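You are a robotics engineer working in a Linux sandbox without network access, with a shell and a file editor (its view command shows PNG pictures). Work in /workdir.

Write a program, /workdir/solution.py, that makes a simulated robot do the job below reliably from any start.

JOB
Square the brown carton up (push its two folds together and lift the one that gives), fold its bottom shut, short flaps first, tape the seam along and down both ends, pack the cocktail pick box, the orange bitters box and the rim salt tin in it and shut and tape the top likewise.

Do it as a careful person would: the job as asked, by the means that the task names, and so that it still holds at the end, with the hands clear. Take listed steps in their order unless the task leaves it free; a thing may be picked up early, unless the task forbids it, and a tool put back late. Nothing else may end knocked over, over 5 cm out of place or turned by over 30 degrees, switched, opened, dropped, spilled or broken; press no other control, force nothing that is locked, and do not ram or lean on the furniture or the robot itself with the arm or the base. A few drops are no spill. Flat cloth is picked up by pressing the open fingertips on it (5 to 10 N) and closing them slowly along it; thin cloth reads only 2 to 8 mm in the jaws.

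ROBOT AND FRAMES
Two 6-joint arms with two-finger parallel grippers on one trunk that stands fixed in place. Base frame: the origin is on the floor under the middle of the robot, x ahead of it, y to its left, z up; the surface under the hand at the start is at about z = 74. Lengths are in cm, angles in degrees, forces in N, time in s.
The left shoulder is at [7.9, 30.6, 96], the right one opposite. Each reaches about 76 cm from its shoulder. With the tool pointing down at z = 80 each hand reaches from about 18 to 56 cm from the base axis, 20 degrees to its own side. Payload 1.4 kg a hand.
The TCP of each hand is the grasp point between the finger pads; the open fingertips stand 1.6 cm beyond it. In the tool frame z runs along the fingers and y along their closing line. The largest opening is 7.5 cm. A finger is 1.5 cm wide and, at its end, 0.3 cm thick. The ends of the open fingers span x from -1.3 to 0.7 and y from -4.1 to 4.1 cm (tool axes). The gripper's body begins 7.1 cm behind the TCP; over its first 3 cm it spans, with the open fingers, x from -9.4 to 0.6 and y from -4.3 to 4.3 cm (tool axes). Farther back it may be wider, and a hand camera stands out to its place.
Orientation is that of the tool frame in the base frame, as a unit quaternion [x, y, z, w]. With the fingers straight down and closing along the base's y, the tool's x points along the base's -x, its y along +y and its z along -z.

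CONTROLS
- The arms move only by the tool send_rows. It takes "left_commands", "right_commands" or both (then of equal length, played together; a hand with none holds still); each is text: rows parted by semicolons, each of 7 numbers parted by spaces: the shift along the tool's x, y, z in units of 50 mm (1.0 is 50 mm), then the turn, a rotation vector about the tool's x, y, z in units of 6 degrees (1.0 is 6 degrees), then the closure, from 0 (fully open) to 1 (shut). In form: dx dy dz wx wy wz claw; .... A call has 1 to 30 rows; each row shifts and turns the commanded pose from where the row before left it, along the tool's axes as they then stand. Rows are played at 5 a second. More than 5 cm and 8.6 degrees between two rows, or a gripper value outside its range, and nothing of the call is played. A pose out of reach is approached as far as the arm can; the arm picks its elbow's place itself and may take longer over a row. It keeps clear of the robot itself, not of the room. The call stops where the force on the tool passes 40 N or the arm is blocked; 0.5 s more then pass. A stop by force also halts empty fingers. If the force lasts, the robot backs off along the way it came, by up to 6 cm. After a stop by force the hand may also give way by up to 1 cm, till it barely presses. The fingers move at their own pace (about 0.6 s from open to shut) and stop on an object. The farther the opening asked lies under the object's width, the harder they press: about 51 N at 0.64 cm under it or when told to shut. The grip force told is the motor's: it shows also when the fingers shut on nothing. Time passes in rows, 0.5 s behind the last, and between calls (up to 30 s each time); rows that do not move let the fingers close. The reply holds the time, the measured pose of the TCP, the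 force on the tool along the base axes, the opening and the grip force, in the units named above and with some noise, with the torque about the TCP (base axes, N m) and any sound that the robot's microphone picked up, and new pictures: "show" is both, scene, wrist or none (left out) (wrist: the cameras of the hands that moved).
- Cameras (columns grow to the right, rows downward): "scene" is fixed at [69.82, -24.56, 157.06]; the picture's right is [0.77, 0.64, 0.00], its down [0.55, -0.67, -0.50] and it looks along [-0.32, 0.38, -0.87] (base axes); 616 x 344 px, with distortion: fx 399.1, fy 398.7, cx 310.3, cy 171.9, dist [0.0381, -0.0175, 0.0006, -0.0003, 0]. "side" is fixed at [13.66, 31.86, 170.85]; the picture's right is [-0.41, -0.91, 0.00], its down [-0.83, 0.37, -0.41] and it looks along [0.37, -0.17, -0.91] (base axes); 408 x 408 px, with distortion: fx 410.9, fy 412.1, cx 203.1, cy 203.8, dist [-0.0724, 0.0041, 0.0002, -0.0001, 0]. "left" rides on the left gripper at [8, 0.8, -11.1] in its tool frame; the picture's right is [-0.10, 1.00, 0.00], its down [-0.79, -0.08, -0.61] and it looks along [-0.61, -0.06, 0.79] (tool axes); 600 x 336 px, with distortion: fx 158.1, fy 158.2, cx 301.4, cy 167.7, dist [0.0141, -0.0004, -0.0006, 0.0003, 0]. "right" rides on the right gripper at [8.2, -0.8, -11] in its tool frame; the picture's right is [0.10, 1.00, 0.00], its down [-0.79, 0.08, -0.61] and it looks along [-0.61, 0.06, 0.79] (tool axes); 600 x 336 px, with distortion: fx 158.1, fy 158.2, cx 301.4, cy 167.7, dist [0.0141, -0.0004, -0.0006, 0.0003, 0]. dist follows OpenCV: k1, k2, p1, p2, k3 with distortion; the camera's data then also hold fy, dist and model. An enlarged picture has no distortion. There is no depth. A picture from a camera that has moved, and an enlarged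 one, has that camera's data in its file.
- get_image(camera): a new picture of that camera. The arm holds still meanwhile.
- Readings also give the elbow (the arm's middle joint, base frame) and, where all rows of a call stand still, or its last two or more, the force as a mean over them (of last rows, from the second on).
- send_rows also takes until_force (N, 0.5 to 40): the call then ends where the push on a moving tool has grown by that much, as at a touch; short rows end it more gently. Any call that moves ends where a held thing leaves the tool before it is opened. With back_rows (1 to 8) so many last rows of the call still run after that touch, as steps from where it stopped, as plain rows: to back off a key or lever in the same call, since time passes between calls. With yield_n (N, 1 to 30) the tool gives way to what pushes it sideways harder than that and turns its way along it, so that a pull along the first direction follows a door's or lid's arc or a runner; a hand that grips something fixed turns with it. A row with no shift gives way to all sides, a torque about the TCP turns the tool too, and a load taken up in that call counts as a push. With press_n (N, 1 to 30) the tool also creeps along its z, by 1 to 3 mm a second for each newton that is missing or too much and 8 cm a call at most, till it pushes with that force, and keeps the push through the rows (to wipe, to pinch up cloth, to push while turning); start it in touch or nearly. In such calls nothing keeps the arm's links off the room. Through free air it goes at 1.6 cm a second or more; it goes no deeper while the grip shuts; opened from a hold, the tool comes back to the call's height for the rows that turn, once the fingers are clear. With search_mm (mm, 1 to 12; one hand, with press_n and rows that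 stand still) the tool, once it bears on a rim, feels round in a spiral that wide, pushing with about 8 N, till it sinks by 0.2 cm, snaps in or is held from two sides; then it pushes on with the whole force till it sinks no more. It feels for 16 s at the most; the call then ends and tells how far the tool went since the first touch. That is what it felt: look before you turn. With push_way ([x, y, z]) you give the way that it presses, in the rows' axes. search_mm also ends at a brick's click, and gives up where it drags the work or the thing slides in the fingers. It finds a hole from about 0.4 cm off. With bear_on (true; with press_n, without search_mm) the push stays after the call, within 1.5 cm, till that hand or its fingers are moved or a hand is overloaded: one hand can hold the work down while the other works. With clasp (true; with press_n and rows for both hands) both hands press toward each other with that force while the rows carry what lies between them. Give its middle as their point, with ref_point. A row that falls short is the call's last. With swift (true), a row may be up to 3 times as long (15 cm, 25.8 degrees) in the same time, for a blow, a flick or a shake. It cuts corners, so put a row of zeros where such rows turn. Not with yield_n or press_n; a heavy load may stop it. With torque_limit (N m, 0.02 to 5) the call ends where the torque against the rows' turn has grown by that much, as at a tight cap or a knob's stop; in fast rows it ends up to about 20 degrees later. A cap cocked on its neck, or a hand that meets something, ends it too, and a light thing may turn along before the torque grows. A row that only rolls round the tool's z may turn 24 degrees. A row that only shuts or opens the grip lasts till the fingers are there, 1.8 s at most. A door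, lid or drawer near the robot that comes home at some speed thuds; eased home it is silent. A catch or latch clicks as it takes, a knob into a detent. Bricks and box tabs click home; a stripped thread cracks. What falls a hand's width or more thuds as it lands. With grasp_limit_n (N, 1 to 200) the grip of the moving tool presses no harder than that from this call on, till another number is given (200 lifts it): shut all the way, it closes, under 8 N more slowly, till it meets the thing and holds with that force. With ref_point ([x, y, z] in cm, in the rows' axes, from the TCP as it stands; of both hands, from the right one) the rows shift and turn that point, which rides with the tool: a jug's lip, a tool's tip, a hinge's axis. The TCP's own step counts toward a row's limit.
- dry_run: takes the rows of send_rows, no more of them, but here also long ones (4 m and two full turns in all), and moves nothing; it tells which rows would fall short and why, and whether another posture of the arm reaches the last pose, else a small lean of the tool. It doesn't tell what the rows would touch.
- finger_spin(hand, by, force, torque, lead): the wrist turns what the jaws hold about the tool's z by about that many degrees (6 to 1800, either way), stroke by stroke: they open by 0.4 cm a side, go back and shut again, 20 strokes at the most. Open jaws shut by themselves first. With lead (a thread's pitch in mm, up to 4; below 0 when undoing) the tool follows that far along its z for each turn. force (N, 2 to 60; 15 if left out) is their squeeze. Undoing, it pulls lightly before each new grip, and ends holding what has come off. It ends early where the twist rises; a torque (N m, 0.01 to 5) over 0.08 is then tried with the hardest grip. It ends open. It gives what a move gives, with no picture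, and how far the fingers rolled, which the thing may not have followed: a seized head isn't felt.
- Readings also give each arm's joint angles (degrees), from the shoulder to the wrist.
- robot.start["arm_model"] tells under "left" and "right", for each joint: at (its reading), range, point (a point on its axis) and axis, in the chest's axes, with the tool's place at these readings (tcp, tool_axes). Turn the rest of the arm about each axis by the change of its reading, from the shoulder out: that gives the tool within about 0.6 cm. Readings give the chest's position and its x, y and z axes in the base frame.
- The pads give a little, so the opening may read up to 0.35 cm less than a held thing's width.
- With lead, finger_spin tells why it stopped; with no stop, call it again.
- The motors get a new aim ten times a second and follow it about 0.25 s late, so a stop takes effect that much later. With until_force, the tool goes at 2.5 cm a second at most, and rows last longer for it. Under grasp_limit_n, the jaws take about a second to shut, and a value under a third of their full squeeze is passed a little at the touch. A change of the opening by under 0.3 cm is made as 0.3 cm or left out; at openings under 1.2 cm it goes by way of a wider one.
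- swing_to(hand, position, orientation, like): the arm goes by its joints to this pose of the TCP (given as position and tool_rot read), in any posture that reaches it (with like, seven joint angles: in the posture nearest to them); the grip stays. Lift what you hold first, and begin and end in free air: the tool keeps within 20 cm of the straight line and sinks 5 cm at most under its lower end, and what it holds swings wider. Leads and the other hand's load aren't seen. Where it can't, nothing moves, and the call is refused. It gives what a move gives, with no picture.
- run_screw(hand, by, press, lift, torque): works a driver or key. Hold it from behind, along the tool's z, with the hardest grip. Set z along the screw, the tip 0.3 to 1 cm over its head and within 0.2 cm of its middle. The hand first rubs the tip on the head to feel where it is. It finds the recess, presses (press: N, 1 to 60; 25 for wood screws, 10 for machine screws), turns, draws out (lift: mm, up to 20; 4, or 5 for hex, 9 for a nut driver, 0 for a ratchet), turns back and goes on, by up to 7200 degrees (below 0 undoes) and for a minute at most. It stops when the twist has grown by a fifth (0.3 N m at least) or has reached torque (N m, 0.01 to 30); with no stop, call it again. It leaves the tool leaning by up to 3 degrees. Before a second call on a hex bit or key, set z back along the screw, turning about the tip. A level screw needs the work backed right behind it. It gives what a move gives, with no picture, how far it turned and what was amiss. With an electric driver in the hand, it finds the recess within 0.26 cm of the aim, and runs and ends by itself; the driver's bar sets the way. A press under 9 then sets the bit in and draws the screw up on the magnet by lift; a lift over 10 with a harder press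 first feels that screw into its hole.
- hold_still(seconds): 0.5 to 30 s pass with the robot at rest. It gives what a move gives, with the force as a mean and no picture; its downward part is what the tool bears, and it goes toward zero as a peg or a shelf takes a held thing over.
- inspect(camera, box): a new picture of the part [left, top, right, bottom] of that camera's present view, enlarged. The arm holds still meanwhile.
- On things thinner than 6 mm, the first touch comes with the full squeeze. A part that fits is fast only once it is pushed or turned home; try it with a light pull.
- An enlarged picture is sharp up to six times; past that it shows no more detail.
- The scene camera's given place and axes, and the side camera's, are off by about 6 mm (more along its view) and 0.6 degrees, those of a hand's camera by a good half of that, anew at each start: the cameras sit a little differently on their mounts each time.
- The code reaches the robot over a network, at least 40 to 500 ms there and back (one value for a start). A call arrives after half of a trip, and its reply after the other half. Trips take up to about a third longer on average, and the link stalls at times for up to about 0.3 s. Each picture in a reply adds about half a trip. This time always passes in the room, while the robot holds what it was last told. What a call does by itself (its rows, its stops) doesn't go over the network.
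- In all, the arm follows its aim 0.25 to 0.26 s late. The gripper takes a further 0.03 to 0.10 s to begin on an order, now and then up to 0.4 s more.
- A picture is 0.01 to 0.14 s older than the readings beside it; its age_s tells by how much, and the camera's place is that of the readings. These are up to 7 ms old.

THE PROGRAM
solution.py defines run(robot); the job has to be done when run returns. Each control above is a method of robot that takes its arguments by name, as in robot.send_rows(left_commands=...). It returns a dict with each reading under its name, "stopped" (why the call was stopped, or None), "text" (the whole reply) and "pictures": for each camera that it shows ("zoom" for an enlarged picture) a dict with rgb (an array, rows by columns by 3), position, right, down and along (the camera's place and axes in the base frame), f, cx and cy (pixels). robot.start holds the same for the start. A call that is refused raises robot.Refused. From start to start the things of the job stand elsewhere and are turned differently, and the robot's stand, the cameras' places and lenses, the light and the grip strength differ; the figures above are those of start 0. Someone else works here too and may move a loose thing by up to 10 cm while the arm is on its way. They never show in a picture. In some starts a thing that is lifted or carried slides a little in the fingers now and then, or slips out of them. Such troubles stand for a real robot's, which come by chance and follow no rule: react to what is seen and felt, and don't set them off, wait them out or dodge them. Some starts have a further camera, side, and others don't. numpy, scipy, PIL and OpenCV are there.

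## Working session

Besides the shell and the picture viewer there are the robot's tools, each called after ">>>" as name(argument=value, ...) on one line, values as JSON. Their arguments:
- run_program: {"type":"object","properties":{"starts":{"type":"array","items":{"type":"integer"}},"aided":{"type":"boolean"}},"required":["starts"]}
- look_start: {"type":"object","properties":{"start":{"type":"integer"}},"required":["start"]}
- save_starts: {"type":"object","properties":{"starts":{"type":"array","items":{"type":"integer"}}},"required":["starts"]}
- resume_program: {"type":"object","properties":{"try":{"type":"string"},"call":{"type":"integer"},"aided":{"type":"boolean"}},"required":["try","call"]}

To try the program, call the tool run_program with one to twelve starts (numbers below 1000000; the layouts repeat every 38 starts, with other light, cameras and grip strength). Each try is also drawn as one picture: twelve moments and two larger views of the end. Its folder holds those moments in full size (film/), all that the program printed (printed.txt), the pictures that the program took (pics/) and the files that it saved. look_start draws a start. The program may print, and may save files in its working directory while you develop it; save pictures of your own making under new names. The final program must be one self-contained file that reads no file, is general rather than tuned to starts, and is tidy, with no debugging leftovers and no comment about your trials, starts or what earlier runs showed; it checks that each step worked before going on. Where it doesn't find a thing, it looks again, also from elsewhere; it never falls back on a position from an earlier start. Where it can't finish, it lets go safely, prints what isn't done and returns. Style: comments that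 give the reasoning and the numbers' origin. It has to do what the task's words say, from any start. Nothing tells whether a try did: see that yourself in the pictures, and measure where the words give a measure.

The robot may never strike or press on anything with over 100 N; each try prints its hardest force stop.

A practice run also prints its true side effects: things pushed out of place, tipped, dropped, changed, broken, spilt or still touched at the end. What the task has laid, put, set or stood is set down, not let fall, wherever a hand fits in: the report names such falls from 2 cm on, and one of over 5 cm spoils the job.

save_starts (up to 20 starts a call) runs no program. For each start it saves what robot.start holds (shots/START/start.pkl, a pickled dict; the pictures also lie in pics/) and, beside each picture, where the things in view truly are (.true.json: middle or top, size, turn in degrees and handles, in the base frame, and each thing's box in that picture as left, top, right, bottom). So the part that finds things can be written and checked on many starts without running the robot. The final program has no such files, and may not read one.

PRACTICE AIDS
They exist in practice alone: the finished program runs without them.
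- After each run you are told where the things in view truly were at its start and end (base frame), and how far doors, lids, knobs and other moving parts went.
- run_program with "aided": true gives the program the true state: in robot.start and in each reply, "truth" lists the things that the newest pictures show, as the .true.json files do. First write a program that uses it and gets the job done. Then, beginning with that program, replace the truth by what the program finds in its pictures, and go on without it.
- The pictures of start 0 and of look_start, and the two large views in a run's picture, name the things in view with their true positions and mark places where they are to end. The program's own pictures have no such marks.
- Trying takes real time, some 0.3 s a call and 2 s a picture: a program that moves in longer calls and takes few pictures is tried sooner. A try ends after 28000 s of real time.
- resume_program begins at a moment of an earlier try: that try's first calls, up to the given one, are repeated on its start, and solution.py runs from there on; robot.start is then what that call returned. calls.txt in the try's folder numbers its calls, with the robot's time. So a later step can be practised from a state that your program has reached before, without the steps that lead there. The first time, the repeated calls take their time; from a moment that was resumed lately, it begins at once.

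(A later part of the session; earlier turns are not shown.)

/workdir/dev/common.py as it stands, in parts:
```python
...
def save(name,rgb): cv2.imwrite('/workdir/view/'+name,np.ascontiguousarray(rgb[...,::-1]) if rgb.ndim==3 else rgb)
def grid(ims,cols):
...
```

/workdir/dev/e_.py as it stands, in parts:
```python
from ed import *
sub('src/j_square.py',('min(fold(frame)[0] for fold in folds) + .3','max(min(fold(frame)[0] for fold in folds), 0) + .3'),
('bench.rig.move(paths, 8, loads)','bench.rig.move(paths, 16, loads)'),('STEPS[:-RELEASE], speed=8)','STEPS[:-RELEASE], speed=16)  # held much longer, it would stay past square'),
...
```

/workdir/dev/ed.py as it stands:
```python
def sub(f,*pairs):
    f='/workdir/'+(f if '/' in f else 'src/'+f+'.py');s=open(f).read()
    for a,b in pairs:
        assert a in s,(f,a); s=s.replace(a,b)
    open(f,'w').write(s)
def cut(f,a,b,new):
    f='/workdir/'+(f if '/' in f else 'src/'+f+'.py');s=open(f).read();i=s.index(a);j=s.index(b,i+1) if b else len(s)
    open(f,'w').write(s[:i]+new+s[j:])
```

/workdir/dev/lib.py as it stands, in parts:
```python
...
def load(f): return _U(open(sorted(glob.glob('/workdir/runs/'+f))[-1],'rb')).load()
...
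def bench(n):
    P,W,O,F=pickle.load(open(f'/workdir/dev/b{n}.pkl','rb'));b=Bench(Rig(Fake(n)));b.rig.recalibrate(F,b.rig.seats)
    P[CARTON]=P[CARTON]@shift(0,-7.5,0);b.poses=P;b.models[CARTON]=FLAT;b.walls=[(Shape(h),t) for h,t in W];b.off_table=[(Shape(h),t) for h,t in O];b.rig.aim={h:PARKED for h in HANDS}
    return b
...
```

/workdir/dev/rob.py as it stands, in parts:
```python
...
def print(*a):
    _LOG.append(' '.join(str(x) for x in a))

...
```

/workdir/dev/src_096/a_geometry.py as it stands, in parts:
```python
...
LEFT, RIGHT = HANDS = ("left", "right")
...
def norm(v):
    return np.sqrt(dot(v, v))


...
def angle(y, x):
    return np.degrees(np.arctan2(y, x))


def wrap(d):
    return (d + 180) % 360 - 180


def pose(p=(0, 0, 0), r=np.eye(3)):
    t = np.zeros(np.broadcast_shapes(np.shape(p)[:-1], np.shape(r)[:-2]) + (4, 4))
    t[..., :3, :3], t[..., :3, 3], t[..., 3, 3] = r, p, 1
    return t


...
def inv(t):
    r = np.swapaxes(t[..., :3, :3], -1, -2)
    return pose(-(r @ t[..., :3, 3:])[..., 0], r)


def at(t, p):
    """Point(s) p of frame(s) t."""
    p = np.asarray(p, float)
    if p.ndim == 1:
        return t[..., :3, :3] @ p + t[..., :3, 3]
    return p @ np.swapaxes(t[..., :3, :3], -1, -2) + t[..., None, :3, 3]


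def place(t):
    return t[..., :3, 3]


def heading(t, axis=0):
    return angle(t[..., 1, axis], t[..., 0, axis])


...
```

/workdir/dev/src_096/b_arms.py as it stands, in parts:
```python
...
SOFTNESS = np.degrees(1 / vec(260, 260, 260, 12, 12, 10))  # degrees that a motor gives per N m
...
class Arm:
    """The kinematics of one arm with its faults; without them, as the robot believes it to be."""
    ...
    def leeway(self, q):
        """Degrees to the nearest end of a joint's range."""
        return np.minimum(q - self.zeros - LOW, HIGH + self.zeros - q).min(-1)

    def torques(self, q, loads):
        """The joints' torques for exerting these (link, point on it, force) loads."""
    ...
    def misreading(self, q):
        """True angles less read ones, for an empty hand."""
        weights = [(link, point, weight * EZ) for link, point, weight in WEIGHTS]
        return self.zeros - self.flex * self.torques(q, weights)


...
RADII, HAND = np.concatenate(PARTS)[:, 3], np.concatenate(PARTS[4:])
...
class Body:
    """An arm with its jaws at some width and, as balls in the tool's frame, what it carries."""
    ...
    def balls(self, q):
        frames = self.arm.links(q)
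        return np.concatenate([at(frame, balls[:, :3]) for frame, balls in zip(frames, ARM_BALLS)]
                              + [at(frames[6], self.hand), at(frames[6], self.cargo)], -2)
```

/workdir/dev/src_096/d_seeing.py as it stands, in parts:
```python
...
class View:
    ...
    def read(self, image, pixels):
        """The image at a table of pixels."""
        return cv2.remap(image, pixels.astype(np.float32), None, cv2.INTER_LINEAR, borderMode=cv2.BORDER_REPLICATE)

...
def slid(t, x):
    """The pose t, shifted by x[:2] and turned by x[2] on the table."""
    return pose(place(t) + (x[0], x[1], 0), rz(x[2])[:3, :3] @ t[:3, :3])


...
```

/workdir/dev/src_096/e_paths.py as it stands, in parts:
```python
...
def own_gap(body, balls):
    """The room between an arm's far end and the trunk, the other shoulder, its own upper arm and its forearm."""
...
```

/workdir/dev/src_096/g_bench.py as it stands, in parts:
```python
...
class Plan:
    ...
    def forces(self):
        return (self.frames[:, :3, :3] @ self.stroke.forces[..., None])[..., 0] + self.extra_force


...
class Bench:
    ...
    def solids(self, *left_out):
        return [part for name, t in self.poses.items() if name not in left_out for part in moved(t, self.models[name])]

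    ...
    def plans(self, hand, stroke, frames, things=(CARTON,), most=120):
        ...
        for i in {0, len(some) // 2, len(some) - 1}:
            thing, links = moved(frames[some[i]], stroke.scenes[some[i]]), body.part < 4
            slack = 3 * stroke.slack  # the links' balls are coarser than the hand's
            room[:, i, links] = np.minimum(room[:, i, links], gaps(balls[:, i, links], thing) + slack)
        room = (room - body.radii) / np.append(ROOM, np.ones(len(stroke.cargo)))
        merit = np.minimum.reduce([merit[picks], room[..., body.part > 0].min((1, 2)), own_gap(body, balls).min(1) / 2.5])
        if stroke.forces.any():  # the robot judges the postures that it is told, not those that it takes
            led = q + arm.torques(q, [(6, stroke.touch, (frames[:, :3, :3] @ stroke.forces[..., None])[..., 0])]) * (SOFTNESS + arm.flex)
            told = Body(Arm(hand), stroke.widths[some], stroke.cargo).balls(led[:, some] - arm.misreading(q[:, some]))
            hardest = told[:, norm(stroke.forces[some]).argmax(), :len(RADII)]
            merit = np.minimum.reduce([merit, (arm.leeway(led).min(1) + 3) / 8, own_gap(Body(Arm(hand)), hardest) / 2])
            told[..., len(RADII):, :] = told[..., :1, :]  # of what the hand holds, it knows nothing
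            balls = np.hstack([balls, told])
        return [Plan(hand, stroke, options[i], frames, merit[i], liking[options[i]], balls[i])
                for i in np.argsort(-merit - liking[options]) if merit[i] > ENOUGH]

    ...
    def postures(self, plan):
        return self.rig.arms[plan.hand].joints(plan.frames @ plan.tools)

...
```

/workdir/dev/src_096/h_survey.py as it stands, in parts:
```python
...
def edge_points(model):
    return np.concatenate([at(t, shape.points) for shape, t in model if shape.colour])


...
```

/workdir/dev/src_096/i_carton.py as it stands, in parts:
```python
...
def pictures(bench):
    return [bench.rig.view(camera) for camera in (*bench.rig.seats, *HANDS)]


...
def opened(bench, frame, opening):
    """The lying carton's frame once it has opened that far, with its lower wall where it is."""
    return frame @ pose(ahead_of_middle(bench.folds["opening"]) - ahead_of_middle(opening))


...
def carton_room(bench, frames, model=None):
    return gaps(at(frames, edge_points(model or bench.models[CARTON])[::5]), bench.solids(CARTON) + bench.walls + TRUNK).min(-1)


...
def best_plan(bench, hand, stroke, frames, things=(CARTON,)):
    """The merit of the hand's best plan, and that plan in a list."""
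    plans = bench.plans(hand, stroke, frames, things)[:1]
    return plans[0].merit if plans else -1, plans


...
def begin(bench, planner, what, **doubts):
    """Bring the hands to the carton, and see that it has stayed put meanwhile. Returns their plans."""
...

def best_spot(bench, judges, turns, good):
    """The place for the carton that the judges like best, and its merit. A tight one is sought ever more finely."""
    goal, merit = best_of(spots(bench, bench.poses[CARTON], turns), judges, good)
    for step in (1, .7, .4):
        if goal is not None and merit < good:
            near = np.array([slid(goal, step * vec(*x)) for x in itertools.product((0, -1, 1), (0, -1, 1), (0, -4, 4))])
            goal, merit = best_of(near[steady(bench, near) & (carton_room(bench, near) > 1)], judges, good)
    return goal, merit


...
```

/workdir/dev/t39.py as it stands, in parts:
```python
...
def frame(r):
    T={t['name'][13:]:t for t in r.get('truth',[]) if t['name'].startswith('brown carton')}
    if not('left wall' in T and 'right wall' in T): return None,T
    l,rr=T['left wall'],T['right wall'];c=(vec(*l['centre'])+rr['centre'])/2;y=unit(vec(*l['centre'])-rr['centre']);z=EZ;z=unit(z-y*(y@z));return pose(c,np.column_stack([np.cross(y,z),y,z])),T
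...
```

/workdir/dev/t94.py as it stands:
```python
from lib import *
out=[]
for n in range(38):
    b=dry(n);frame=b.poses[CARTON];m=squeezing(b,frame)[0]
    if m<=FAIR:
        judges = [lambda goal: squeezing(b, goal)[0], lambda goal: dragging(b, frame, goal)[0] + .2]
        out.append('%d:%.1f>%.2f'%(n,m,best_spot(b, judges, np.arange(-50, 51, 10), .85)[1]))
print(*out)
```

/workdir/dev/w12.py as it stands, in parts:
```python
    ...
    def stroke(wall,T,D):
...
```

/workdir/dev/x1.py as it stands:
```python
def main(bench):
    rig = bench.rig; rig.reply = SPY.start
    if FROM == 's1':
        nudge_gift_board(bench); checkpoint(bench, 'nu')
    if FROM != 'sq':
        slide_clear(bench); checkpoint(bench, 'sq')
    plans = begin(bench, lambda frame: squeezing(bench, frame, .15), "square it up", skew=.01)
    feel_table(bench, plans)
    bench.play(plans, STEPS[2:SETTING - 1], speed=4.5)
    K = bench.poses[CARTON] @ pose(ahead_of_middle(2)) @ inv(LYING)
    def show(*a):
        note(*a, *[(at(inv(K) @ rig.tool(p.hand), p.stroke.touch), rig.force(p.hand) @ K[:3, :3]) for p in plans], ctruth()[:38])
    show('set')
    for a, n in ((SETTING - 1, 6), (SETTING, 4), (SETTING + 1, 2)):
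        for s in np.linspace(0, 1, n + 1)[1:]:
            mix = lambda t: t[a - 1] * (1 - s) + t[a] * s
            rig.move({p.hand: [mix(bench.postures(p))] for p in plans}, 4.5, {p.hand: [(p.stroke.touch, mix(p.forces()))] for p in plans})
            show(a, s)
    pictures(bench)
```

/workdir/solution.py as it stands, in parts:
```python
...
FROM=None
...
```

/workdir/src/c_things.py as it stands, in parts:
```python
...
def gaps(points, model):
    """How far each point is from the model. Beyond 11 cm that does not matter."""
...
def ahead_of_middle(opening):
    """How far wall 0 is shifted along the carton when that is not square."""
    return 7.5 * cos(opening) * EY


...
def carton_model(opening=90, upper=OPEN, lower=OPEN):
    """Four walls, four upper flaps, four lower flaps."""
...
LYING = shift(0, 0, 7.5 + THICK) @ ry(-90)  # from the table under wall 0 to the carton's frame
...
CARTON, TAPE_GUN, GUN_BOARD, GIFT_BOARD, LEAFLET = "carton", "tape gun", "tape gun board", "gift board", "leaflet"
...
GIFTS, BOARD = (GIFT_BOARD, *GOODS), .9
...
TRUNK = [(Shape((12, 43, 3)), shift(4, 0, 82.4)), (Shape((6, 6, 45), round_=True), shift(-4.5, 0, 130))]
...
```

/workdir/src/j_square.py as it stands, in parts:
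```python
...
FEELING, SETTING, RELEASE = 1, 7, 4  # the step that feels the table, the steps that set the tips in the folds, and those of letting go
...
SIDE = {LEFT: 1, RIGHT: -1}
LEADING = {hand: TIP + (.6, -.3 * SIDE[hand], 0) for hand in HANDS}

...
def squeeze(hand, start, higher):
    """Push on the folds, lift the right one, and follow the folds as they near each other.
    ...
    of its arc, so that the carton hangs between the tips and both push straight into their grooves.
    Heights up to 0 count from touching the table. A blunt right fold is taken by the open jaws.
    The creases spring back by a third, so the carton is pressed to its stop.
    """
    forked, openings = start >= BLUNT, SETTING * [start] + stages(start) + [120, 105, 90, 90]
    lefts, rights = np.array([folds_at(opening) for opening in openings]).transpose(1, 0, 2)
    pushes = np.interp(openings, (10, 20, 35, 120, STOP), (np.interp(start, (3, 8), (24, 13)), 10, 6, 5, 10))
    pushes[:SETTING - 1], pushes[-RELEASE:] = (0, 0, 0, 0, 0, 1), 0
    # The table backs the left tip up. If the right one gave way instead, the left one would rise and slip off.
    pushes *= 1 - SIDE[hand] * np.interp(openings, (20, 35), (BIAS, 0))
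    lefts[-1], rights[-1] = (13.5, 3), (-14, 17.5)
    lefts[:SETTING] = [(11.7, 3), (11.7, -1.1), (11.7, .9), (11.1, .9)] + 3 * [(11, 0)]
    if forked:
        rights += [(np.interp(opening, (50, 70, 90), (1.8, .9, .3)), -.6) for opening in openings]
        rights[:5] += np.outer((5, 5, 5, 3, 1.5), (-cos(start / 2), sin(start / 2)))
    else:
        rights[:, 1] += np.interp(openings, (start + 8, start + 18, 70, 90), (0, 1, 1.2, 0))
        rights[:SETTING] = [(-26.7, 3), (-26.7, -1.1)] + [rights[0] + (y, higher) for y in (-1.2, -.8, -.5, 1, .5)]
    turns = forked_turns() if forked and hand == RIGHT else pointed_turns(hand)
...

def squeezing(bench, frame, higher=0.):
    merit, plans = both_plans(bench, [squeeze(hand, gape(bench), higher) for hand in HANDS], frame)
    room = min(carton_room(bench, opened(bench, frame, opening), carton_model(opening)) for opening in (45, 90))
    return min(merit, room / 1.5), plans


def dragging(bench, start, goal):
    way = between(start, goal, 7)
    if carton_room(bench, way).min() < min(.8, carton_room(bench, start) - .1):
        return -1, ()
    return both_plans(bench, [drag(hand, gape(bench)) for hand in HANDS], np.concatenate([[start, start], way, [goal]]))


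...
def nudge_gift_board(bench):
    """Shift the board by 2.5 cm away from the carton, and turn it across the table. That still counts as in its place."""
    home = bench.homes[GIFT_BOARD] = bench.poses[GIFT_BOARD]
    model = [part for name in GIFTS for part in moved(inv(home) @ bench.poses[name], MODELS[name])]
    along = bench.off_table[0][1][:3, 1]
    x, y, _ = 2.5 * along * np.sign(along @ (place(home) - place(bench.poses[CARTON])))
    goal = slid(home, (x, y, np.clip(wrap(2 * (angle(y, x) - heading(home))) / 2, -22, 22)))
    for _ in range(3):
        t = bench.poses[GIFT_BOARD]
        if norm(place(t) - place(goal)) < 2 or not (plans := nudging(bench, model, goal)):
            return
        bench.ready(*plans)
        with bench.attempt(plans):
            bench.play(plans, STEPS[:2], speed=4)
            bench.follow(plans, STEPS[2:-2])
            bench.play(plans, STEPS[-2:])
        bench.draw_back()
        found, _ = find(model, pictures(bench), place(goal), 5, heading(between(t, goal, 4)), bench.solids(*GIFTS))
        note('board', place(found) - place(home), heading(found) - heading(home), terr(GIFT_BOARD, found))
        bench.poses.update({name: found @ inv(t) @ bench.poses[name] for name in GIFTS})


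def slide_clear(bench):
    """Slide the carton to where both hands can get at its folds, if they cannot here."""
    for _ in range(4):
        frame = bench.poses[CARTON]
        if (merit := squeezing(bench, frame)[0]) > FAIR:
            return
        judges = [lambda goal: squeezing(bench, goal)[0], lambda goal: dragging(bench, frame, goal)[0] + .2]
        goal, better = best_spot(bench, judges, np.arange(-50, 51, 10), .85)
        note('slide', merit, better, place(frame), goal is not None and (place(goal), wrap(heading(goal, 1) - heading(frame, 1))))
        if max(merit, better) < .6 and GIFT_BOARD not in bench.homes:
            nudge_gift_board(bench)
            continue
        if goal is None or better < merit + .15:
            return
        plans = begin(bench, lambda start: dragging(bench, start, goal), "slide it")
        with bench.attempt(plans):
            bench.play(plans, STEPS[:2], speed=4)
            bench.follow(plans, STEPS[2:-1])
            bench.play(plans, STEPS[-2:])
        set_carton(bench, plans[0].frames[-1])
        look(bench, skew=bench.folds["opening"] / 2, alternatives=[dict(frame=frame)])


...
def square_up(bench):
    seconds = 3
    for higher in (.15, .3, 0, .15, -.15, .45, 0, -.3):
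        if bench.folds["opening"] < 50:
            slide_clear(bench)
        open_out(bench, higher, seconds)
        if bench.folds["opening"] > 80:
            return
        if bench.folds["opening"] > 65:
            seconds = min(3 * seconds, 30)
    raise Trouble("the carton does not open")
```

>>> resume_program(try="099_start237", call=64, aided=true)

```text
start 237: the program ran to its end; ended at 416 s after 182 calls; force stops 0; side effects: none; picture: runs/100_start237/film.png
truly, at the start (base frame, cm): cocktail pick box middle [48.6, -1.2, 76.0], turned 33.0 degrees; brown carton inside top [23.6, -13.0, 81.8], turned -139.0 degrees; orange bitters box middle [43.7, 6.4, 76.9], turned 33.0 degrees; rim salt tin middle [53.7, -9.0, 76.8], turned 33.0 degrees; brown carton left bottom flap middle [23.1, -8.0, 74.8], turned to 0.0 degrees (shut 90.0, open 0.0); brown carton front top flap middle [32.4, -23.0, 74.2], turned to 0.0 degrees (shut 90.0, open 0.0); brown carton left top flap middle [34.4, -20.7, 74.8], turned to 0.0 degrees (shut 90.0, open 0.0); brown carton back top flap middle [21.2, -32.9, 75.1], turned to 0.0 degrees (shut 90.0, open 0.0); brown carton front bottom flap middle [20.6, -9.7, 74.2], turned to 0.0 degrees (shut 90.0, open 0.0); brown carton left wall middle [28.8, -14.3, 74.8], turned to 2.0 degrees (shut 90.0, open 0.0); brown carton back wall middle [15.3, -26.3, 75.1], turned to 178.0 degrees (shut 90.0, open 0.0); carton leaflet middle [50.1, -49.7, 87.3], turned -142.0 degrees; gift board middle [48.9, -1.6, 74.4], turned 33.0 degrees; brown carton back bottom flap middle [9.4, -19.6, 75.1], turned to 0.0 degrees (shut 90.0, open 0.0)
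truly, at the end (base frame, cm): brown carton middle [35.6, -23.8, 74.2], turned -120.0 degrees; cocktail pick box middle [50.6, 0.2, 76.0], turned 41.0 degrees; brown carton inside top [31.7, -21.5, 81.9], turned -120.0 degrees; orange bitters box middle [44.8, 7.0, 76.9], turned 41.0 degrees; rim salt tin middle [56.7, -6.8, 76.8], turned 41.0 degrees; brown carton back wall middle [28.1, -36.8, 75.1], turned to 178.0 degrees (shut 90.0, open 0.0); brown carton left wall middle [37.1, -21.2, 74.8], turned to 2.0 degrees (shut 90.0, open 0.0); brown carton back top flap middle [35.8, -41.2, 75.1], turned to -0.9 degrees (shut 90.0, open 0.0); gift board middle [51.0, -0.2, 74.4], turned 41.0 degrees; brown carton back bottom flap middle [20.4, -32.3, 75.1], turned to 0.5 degrees (shut 90.0, open 0.0); brown carton left top flap middle [44.4, -25.4, 74.8], turned to 0.1 degrees (shut 90.0, open 0.0); brown carton left bottom flap middle [29.7, -16.9, 74.8], turned to -0.2 degrees (shut 90.0, open 0.0); brown carton front top flap middle [43.3, -28.2, 74.2], turned to 0.3 degrees (shut 90.0, open 0.0); brown carton front bottom flap middle [27.9, -19.3, 74.2], turned to 0.6 degrees (shut 90.0, open 0.0); carton leaflet middle [50.9, -50.3, 87.3], turned -139.0 degrees; red tape gun middle [-2.7, -53.6, 77.8], turned -44.0 degrees
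truly, parts that move: brown carton left bottom flap turns from 90 (shut) to 0 (open) degrees: 0 at the start, -0.3 to 0 on the way, -0.2 at the end; brown carton front top flap turns from 90 (shut) to 0 (open) degrees: 0 at the start, 0 to 0.3 on the way, 0.3 at the end; brown carton left top flap turns from 90 (shut) to 0 (open) degrees: 0 at the start, 0 to 0.1 on the way, 0.1 at the end; brown carton back top flap turns from 90 (shut) to 0 (open) degrees: 0 at the start, -1.2 to 0.6 on the way, -0.9 at the end; brown carton front bottom flap turns from 90 (shut) to 0 (open) degrees: 0 at the start, 0 to 0.7 on the way, 0.6 at the end; brown carton left wall turns from 90 (shut) to 0 (open) degrees: 2 at the start, 2 to 3.5 on the way, 2 at the end; brown carton back wall turns from 90 (shut) to 0 (open) degrees: 178 at the start, 176.5 to 178 on the way, 178 at the end; brown carton back bottom flap turns from 90 (shut) to 0 (open) degrees: 0 at the start, 0 to 0.6 on the way, 0.5 at the end
```

```bash
cd /workdir/dev; python3 t90.py 100; ./A 100_start237 60 270 130 "follow\|felt\|slide it\|look"
```

```text
100/237#2      4 | L fwd  36 side  32  d   3.8 -0.5  1.7 | R fwd  15 side  -1  d  -5.1 -0.6  8.4
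100/237#3      4 | L fwd  36 side  33  d   3.4 -0.3  1.6 | R fwd  15 side   0  d  -5.2 -0.5  9.0
100/237#1      3 | L fwd  36 side  33  d   3.7 -0.4  1.8 | R fwd  15 side   0  d  -4.9 -0.6  7.8
64 slide -1.7902476 0.71 [21.7 -21.4 81.8] [29.9 -26.9 81.8] 49.0
84 slide -0.5658118 0.56 [28.7 -27.2 81.8] [30.5 -26.6 81.8] 1.6000000000000227
100 board [2.1 1.4 0.] 7.97 
100 slide -0.5658118 0.85 [28.7 -27.2 81.8] [35. -28. 81.8] -26.0
120 == checkpoint sq0
120 square it up 0.78
140 opened 35 0.40 [0.1 -2.6 0.4 -1.6 3.2 -0.2 -2.9] |C 36.3 -22.9 74.2 y -126.0 t 0 W 3 b 0 - 1 0 t 0 - 0 0
145 opened 70 0.34 [0.1 -2.6 0.2 -2.5 5.3 0.5 1.7] |C 36.3 -22.9 74.2 y -126.0 t 0 W 3 b 0 - 1 0 t 0 - 0 0
151 slide -0.76243716 0.87 [32.7 -29.5 81.8] [35. -28.2 81.8] 4.0
170 == checkpoint sq1
170 square it up 0.81035614
190 opened 35 0.41 [-0.3 -2.7 0.6 -2.1 3.4 -1.3 -1.5] |C 35.8 -24.2 74.2 y -124.0 t 0 W 4 b 0 - 1 0 t 0 - 0 -1
195 opened 70 0.28 [0.8 -2.2 0.2 -1.7 4.2 4.7 -1.1] |C 35.8 -24.2 74.2 y -124.0 t 0 W 4 b 0 - 1 0 t 0 - 0 -1
201 slide -0.78064984 0.93 [32.3 -30.7 81.8] [35. -27.5 81.8] 5.599999999999994
220 == checkpoint sq2
220 square it up 0.95
240 opened 35 0.37 [0.5 -2.5 0.6 -1. 2.1 0.7 -7.2] |C 35.7 -23.6 74.2 y -120.0 t 0 W 4 b 0 - 1 1 t 0 - 0 -1
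```

```bash
cd /workdir/dev; python3 - <<'EOF'
s=open('x1.py').read()
a=s.index("    if FROM == 's1'");b=s.index("    plans = begin(bench, lambda frame: squeezing")
s='BIAS = 0\n'+s[:a]+s[b:]
s=s.replace("            show(a, s)\n","            show(a, s); SPY.inspect(camera='right', box=[280, 140, 340, 200])\n").replace('(SETTING - 1, 6)','(SETTING - 1, 4)').replace("    pictures(bench)\n","")
open('x1.py','w').write(s)
EOF
./B x1.py 100_start237 sq2
```

```text
/workdir/runs/100_start237/cp_sq2_220.pkl
```

>>> resume_program(try="100_start237", call=220, aided=true)

```text
start 237: the program ran to its end; ended at 412 s after 34 calls; force stops 0; side effects: carton is still touched; carton right is still touched; carton back is still touched; carton back bottom is still touched; picture: runs/101_start237/film.png
truly, at the start (base frame, cm): cocktail pick box middle [48.6, -1.2, 76.0], turned 33.0 degrees; brown carton inside top [23.6, -13.0, 81.8], turned -139.0 degrees; orange bitters box middle [43.7, 6.4, 76.9], turned 33.0 degrees; rim salt tin middle [53.7, -9.0, 76.8], turned 33.0 degrees; brown carton left bottom flap middle [23.1, -8.0, 74.8], turned to 0.0 degrees (shut 90.0, open 0.0); brown carton front top flap middle [32.4, -23.0, 74.2], turned to 0.0 degrees (shut 90.0, open 0.0); brown carton left top flap middle [34.4, -20.7, 74.8], turned to 0.0 degrees (shut 90.0, open 0.0); brown carton back top flap middle [21.2, -32.9, 75.1], turned to 0.0 degrees (shut 90.0, open 0.0); brown carton front bottom flap middle [20.6, -9.7, 74.2], turned to 0.0 degrees (shut 90.0, open 0.0); brown carton left wall middle [28.8, -14.3, 74.8], turned to 2.0 degrees (shut 90.0, open 0.0); brown carton back wall middle [15.3, -26.3, 75.1], turned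 to 178.0 degrees (shut 90.0, open 0.0); carton leaflet middle [50.1, -49.7, 87.3], turned -142.0 degrees; gift board middle [48.9, -1.6, 74.4], turned 33.0 degrees; brown carton back bottom flap middle [9.4, -19.6, 75.1], turned to 0.0 degrees (shut 90.0, open 0.0)
truly, at the end (base frame, cm): brown carton middle [38.1, -21.9, 74.9], turned -120.0 degrees; cocktail pick box middle [50.6, 0.2, 76.0], turned 41.0 degrees; brown carton inside top [33.9, -19.3, 82.3], turned -120.0 degrees; orange bitters box middle [44.8, 7.0, 76.9], turned 41.0 degrees; rim salt tin middle [56.7, -6.8, 76.8], turned 41.0 degrees; brown carton left wall middle [39.7, -18.8, 77.7], turned to 19.2 degrees (shut 90.0, open 0.0); brown carton back wall middle [30.7, -33.9, 80.4], turned to 160.8 degrees (shut 90.0, open 0.0); brown carton left top flap middle [47.1, -23.1, 78.2], turned to 0.0 degrees (shut 90.0, open 0.0); brown carton left bottom flap middle [32.4, -14.5, 77.2], turned to -0.6 degrees (shut 90.0, open 0.0); brown carton right top flap middle [36.4, -41.3, 78.2], turned to 0.1 degrees (shut 90.0, open 0.0); brown carton right bottom flap middle [21.7, -32.8, 76.9], turned to -1.5 degrees (shut 90.0, open 0.0); gift board middle [51.0, -0.2, 74.4], turned 41.0 degrees; brown carton back top flap middle [38.3, -38.4, 81.0], turned to -1.1 degrees (shut 90.0, open 0.0); brown carton front top flap middle [45.8, -26.4, 75.5], turned to 0.2 degrees (shut 90.0, open 0.0); brown carton front bottom flap middle [30.5, -17.4, 74.4], turned to 1.9 degrees (shut 90.0, open 0.0); brown carton back bottom flap middle [23.1, -29.4, 79.6], turned to 2.9 degrees (shut 90.0, open 0.0)
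truly, parts that move: brown carton left bottom flap turns from 90 (shut) to 0 (open) degrees: 0 at the start, -0.6 to 0 on the way, -0.6 at the end; brown carton front top flap turns from 90 (shut) to 0 (open) degrees: 0 at the start, 0 to 0.2 on the way, 0.2 at the end; brown carton left top flap turns from 90 (shut) to 0 (open) degrees: 0 at the start, 0 to 0 on the way, 0 at the end; brown carton back top flap turns from 90 (shut) to 0 (open) degrees: 0 at the start, -1.2 to 0.6 on the way, -1.1 at the end; brown carton front bottom flap turns from 90 (shut) to 0 (open) degrees: 0 at the start, 0 to 1.9 on the way, 1.9 at the end; brown carton left wall turns from 90 (shut) to 0 (open) degrees: 2 at the start, 2 to 19.2 on the way, 19.2 at the end; brown carton back wall turns from 90 (shut) to 0 (open) degrees: 178 at the start, 160.8 to 178 on the way, 160.8 at the end; brown carton back bottom flap turns from 90 (shut) to 0 (open) degrees: 0 at the start, 0 to 2.9 on the way, 2.9 at the end
```

```bash
cd /workdir/dev; ./A 101_start237 60 385 150; python3 -c "
from lib import *
F=sorted(glob.glob('/workdir/runs/101_start237/pics/*zoom*.png'));print(len(F))
save('p.png',grid([cv2.resize(cv2.imread(f)[...,::-1],(250,250)) for f in F[-10:]],5))"
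```

```text
220 square it up 0.95
233 felt left -0.01 [-2.9 4.8 7.3]
233 felt right -0.05 [-1.8 -1.1 8.9]
234 set [-0.1 10.9 0.4] [-0.7 2.1 3.1] [0.1 -24.8 0.9] [0.6 -5.5 -0.2] |C 37.9 -21.4 74.2 y -119.0 t 0 W 2 b 
235 6 0.25 [-0.1 10.7 0.5] [1.7 8.5 4.] [0.1 -24.7 1.] [-0.2 -8.2 0.8] |C 38.0 -21.4 74.2 y -119.0 t 0 W 2 b 
237 6 0.50 [-0.2 10.4 0.5] [-0.6 14.8 4.1] [0. -24.5 1.1] [0.3 -14.7 1.6] |C 38.0 -21.4 74.2 y -119.0 t 0 W 2 b 
239 6 0.75 [-0.3 10.1 0.6] [0.6 19.1 4.2] [-0.2 -24.2 1.2] [-0.7 -20. 1.7] |C 38.0 -21.3 74.2 y -119.0 t 0 W 3 b 
241 6 1.00 [-0.5 9.9 0.6] [1.1 27.2 5.1] [-0.2 -24. 1.3] [1.4 -27.4 0.7] |C 38.0 -21.3 74.2 y -119.0 t 0 W 3 b 
243 7 0.25 [-0.4 9.8 0.7] [-3. 28. 2.7] [-0.3 -24. 1.8] [-0.8 -23.3 1.7] |C 38.0 -21.3 74.2 y -119.0 t 0 W 5 b 
245 7 0.50 [-0.4 9.7 0.7] [-1.9 26.9 1.1] [-0.4 -24.1 2.3] [0.6 -24.3 0.9] |C 37.9 -21.4 74.2 y -119.0 t 0 W 7 b 
247 7 0.75 [-0.2 9.5 0.9] [1.8 27.6 -0.6] [-0.5 -24. 2.7] [0.3 -26. 1.2] |C 37.9 -21.5 74.3 y -120.0 t 1 W 9 b 
249 7 1.00 [0.1 9.3 1.2] [1.4 28.2 -1.7] [-0.7 -24.1 3.2] [-0.7 -26.7 2.3] |C 38.0 -21.6 74.4 y -121.0 t 1 W 12 b
251 8 0.50 [0.3 9.6 1.2] [-0.7 19.5 -0.7] [-0.5 -24.1 4.9] [-0.1 -18.9 3.8] |C 38.0 -21.8 74.5 y -121.0 t 2 W 19 b
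253 8 1.00 [0.5 10. 1.1] [-0.6 12.7 0.2] [-0.5 -24.1 6.4] [-1. -11. -2.7] |C 38.1 -21.9 74.9 y -120.0 t 4 W 19 b
10
```

View /workdir/view/p.png

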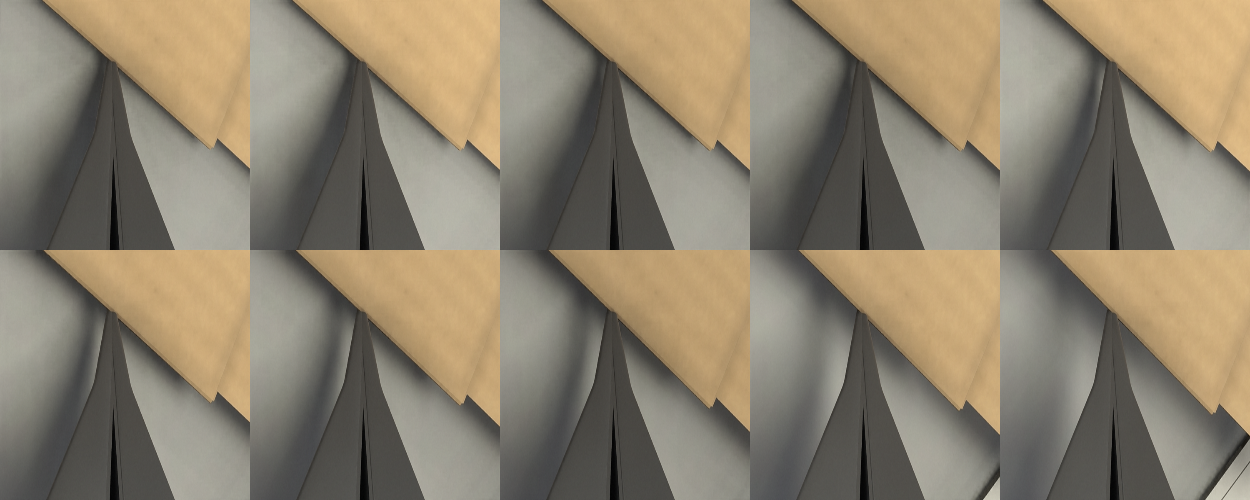

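```bash
cd /workdir/dev; cat > e_tmp.py <<'EOF'
from ed import *
sub('j_square',('''    # The table backs the left tip up. If the right one gave way instead, the left one would rise and slip off.
    pushes *= 1 - SIDE[hand] * np.interp(openings, (20, 35), (BIAS, 0))
''',''),('''    room = min(carton_room(bench, opened(bench, frame, opening), carton_model(opening)) for opening in (45, 90))
    return min(merit, room / 1.5), plans''','''    return min(merit, room / 1.2), plans'''),
('''def squeezing(bench, frame, higher=0.):
''','''def squeezing(bench, frame, higher=0.):
    room = gaps(at(opened(bench, frame, 90), SWEEP), bench.solids(CARTON) + bench.walls + TRUNK).min()
    if room < 0:
        return -1, ()
'''),
('''LEADING = {hand''','''SWEEP = np.concatenate([edge_points(carton_model(opening)[4:])[::2] - ahead_of_middle(opening) for opening in (20, 35, 60, 90)])  # where the flaps pass
LEADING = {hand'''))
EOF
python3 e_tmp.py; cat > t93.py <<'EOF'
from lib import *
def desc(p):
    R=(pose(ahead_of_middle(2))@inv(LYING))[:3,:3].T@p.tools[6][:3,:3];z=R[:,2];return '%s(%2d %2d)'%(p.hand[0],angle(-SIDE[p.hand]*z[1],-z[2]),angle(z[0],-z[2]))
for f in ('092_start263/cp_s1_66.pkl','092_start237/cp_s1_64.pkl'):
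  b=load(f);frame=b.poses[CARTON];t=b.poses[GIFT_BOARD];goal=slid(t,(2.1,1.8,min(wrap(2*(45-heading(t)))/2,18)))
  for name in GIFTS: b.poses[name]=goal@inv(t)@b.poses[name]
  for h in range(-135,-69,5):
    res=[]
    for x in np.arange(28,44,1.):
        for y in np.arange(-34,-14,1.5):
            g=slid(frame,(x-frame[0,3],y-frame[1,3],h+180-heading(frame,1)))
            if carton_room(b,g)>1:
                m,p=squeezing(b,g,.15)
                if m>.3: res.append((m,'%d %d %.1f %s %s'%(x,y,m,desc(p[0]),desc(p[1]))))
    print(h,len(res),' | '.join(r[1] for r in sorted(res)[::-1][:2]))
EOF
time python3 t93.py; python3 t94.py
```

```text
-135 1 37 -31 0.3 l(42 50) r(17  2)
-130 0 
-125 0 
-120 1 36 -26 0.5 l(42 50) r(17  2)
-115 1 35 -26 0.4 l(35 35) r(17  2)
-110 0 
-105 0 
-100 0 
-95 4 31 -26 0.8 l(38 11) r(45 41) | 32 -25 0.5 l(38 11) r(45 41)
-90 5 30 -26 0.7 l(38 11) r(45 41) | 31 -25 0.6 l(38 11) r(46 49)
-85 0 
-80 0 
-75 0 
-70 0 
-135 1 37 -29 0.3 l(42 50) r(19  5)
-130 2 37 -28 0.5 l(31 42) r(17  2) | 37 -26 0.4 l(35 35) r(17  2)
-125 1 38 -26 0.4 l(35 34) r(17  2)
-120 1 36 -26 0.6 l(35 35) r(17  2)
-115 1 35 -25 0.4 l(40 26) r(17  2)
-110 1 34 -25 0.3 l(31 20) r(25 12)
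-105 0 
-100 1 32 -25 0.4 l(31 20) r(39 34)
-95 1 31 -26 0.6 l(31 20) r(45 41)
-90 2 30 -26 0.6 l(38 11) r(46 49) | 31 -22 0.4 l(31 20) r(31 29)
-85 0 
-80 0 
-75 0 
-70 0 
3:-1.0>1.00 5:-1.0>0.87 9:-1.0>0.20 10:-1.0>0.95 12:-1.0>1.00 14:-1.0>0.95 16:-1.0>1.00 17:-1.0>1.00 18:0.4>0.94 20:0.4>1.00 28:-1.0>0.98 31:0.3>1.00 32:-1.0>0.90 33:-1.0>0.95 34:-1.0>1.00 35:-1.0>0.20
real	0m5.643s
user	0m5.516s
sys	0m0.092s
```

```bash
cd /workdir/dev; cat > t95.py <<'EOF'
from lib import *
b=load('092_start237/cp_s1_64.pkl');frame=b.poses[CARTON];t=b.poses[GIFT_BOARD];goal=slid(t,(2.1,1.8,10))
for name in GIFTS: b.poses[name]=goal@inv(t)@b.poses[name]
c=lambda m:'.' if m<=0 else str(min(int(m*10),9))
for h in (-120,-110,-100,-90):
    print(h,' y=-18..-30: trunk, things, right, right w/o leaflet, left')
    for x in np.arange(38,29,-1.):
        if not -1.5<x-(30.5+(-90-h)*.17)<3.5: continue
        G=[slid(frame,(x-frame[0,3],y-frame[1,3],h+180-heading(frame,1))) for y in np.arange(-18,-31,-1.)]
        print(x,*[''.join(c(f(g)) for g in G) for f in (lambda g:gaps(at(opened(b,g,90),SWEEP),TRUNK).min(),lambda g:gaps(at(opened(b,g,90),SWEEP),b.solids(CARTON)).min(),
          lambda g:best_plan(b,RIGHT,squeeze(RIGHT,2,0),g)[0],lambda g:best_plan(b,RIGHT,squeeze(RIGHT,2,0),g,(CARTON,LEAFLET))[0],lambda g:best_plan(b,LEFT,squeeze(LEFT,2,0),g)[0])])
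b=load('094_start263/end.pkl');m,P=squeezing(b,b.poses[CARTON],.15);p=P[1];arm=b.rig.arms[RIGHT]
for s in (.67,.78,1):
    q=b.postures(p)[6];led=q-arm.misreading(q)+arm.torques(q,[(6,p.stroke.touch,s*p.forces()[6])])*(SOFTNESS+arm.flex)
    B=Body(Arm(RIGHT));X=B.balls(led);g=gaps(X,TRUNK)-B.radii;print(np.int32(led),[round(float(g[B.part==k].min()),1) for k in range(8)],own_gap(B,X),X[g[2:].argmin()+2])
EOF
python3 t95.py
```

```text
-120  y=-18..-30: trunk, things, right, right w/o leaflet, left
38.0 9999999999999 .........670. 9999999997454 9999999999999 ........42577
37.0 9999999999999 ........2996. 9999999998555 9999999999999 .......325789
36.0 7777777777777 ........59995 9999999999977 9999999999999 ......2647899
35.0 ............. .......599999 7778889999999 7778889999999 .....23478999
-110  y=-18..-30: trunk, things, right, right w/o leaflet, left
37.0 9999999999999 ............. 999998422.23. 9999999999999 .......267999
36.0 9999999999999 .........43.. 99999673.3242 9999999999999 .....22239999
35.0 9999999999999 ........5992. 9999985223633 9999999999999 ....232369999
34.0 4444444444444 .......599980 99999973.3394 9999999999999 ...2443589999
33.0 ............. ......6999996 9999999633378 9999999999999 ..23433699999
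-100  y=-18..-30: trunk, things, right, right w/o leaflet, left
35.0 9999999999999 ........46... 9966222222... 9999999999999 2232899999999
34.0 9999999999999 .......5995.. 999532.3.334. 9999999999999 5458999999999
33.0 9999999999999 ......599993. 99764.2223543 9999999999999 8589999999999
32.0 6666666666668 .....69999992 9996224343547 9999999999999 9999999999999
31.0 ............. ...0699999998 99995.4445787 9999999999999 9999999999999
-90  y=-18..-30: trunk, things, right, right w/o leaflet, left
33.0 9999999999999 .....599996.. 998442....... 9999999999999 9768999999999
32.0 9999999999999 ....59999994. 775532....22. 9999999999999 9877799999999
31.0 9999999999999 ...6999999993 9533422..436. 9999999999999 6666899999999
30.0 9999999999999 ..69999999999 9734223237355 9999999999999 8778888888888
[-55  38 122  51  56 -67] [-0.2, 11.9, 14.0, 13.7, 7.3, 0.9, 7.1, 7.8] 0.5381675720214844 [ 13.51 -45.44  81.04]
[-55  39 122  53  57 -66] [-0.2, 11.9, 13.9, 13.2, 7.0, 0.1, 7.0, 7.4] -0.28300323486328127 [ 13.26 -44.62  81.72]
[-55  39 123  58  59 -65] [-0.2, 11.8, 13.6, 12.1, 6.3, -1.4, 6.7, 6.9] -1.8078369140625 [ 12.84 -43.09  83.22]
```

```bash
cd /workdir/dev; cat > e_tmp.py <<'EOF'
from ed import *
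sub('g_bench',('''            told = Body(Arm(hand), stroke.widths[some], stroke.cargo).balls(led[:, some] - arm.misreading(q[:, some]))
            hardest = told[:, norm(stroke.forces[some]).argmax(), :len(RADII)]
            merit = np.minimum.reduce([merit, (arm.leeway(led).min(1) + 3) / 8, own_gap(Body(Arm(hand)), hardest) / 2])
''','''            told = Body(Arm(hand), stroke.widths[some], stroke.cargo).balls(led[:, some] - arm.misreading(q[:, some]))
            bare, hardest = Body(Arm(hand)), norm(stroke.forces).argmax()
            merit = np.minimum.reduce([merit, (arm.leeway(led).min(1) + 3) / 8,
                                       own_gap(bare, bare.balls(led[:, hardest] - arm.misreading(q[:, hardest]))) / 2])
'''))
sub('i_carton',('def best_spot(bench, judges, turns, good):','def best_spot(bench, judges, turns, good, room=1.):'),('(carton_room(bench, near) > 1)]','(carton_room(bench, near) > room)]'))
sub('j_square',('min(merit, room / 1.2), plans','min(merit, .3 + room / 1.5), plans'),('np.arange(-50, 51, 10), .85)','np.arange(-50, 51, 10), .85, .2)'),
('min(.8, carton_room(bench, start) - .1)','min(.9, carton_room(bench, start), carton_room(bench, goal)) - .1'),
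('by 2.5 cm away','by 4 cm away'),('x, y, _ = 2.5 * along','x, y, _ = 4 * along'),('place(goal)) < 2 or','place(goal)) < .7 or'),
('''    for _ in range(3):
        t = bench.poses[GIFT_BOARD]''','''    for _ in range(4):
        t = bench.poses[GIFT_BOARD]'''),('max(merit, better) < .6 and','max(merit, better) < .75 and'),
('(.15, .3, 0, .15, -.15, .45, 0, -.3)','(.15, .3, 0, .15, -.15)'))
EOF
python3 e_tmp.py; sed -i 's/(2.1,1.8,/(2.7,2.7,/; s/np.arange(-34,-14,1.5)/np.arange(-34,-14,1.)/; s/carton_room(b,g)>1/carton_room(b,g)>.2/; s/if m>.3:/if m>.45:/' t93.py; python3 t93.py | grep -v " 0 $"; python3 t94.py
```

```text
-135 6 39 -30 0.8 l(40 52) r(17  2) | 38 -31 0.8 l(40 52) r(17  2)
-130 2 37 -30 0.6 l(42 50) r(17  2) | 37 -29 0.6 l(31 42) r(17  2)
-125 1 37 -29 0.6 l(35 35) r(17  2)
-120 5 36 -28 0.8 l(42 50) r(17  2) | 36 -27 0.8 l(42 50) r(17  2)
-115 8 36 -26 0.8 l(35 35) r(17  2) | 37 -26 0.7 l(45 41) r(25 12)
-110 4 34 -25 0.6 l(40 26) r(17  2) | 35 -25 0.5 l(35 35) r(25 12)
-105 1 33 -27 0.5 l(38 11) r(32 19)
-100 1 32 -27 0.5 l(38 11) r(27 27)
-95 1 31 -21 0.5 l(31 20) r(24 14)
-90 2 30 -19 0.6 l(38 11) r(17  2) | 30 -20 0.6 l(38 11) r(24 14)
-85 1 32 -20 0.5 l(38 11) r(27 27)
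-75 1 33 -18 0.5 l(27  7) r(32 44)
-135 3 37 -31 0.5 l(42 50) r(19  5) | 37 -30 0.5 l(42 50) r(19  5)
-130 8 37 -28 0.6 l(42 40) r(17  2) | 38 -29 0.6 l(31 42) r(17  2)
-125 4 39 -27 0.8 l(35 34) r(17  2) | 38 -27 0.8 l(35 35) r(17  2)
-120 6 36 -28 0.8 l(35 35) r(17  2) | 36 -27 0.8 l(35 35) r(17  2)
-115 4 36 -25 0.8 l(40 26) r(17  2) | 35 -26 0.6 l(40 26) r(17  2)
-110 1 34 -24 0.6 l(32 19) r(17  2)
-105 2 33 -23 0.6 l(35 35) r(25 12) | 33 -22 0.5 l(42 50) r(17  2)
-100 1 32 -21 0.5 l(40 26) r(17  2)
-95 2 31 -20 0.6 l(40 26) r(17  2) | 31 -21 0.5 l(40 26) r(24 14)
-90 3 30 -19 0.8 l(38 11) r(24 14) | 32 -21 0.5 l(31 20) r(27 27)
-85 1 31 -19 0.7 l(34  4) r(27 27)
3:-1.0>0.88 5:-1.0>0.87 9:-1.0>0.20 10:-1.0>0.95 12:-1.0>1.00 14:-1.0>0.95 16:-1.0>1.00 17:-1.0>1.00 18:0.4>0.94 20:0.4>1.00 28:-1.0>0.98 31:0.2>1.00 32:-1.0>0.90 33:-1.0>0.95 34:-1.0>1.00 35:-1.0>0.20
```

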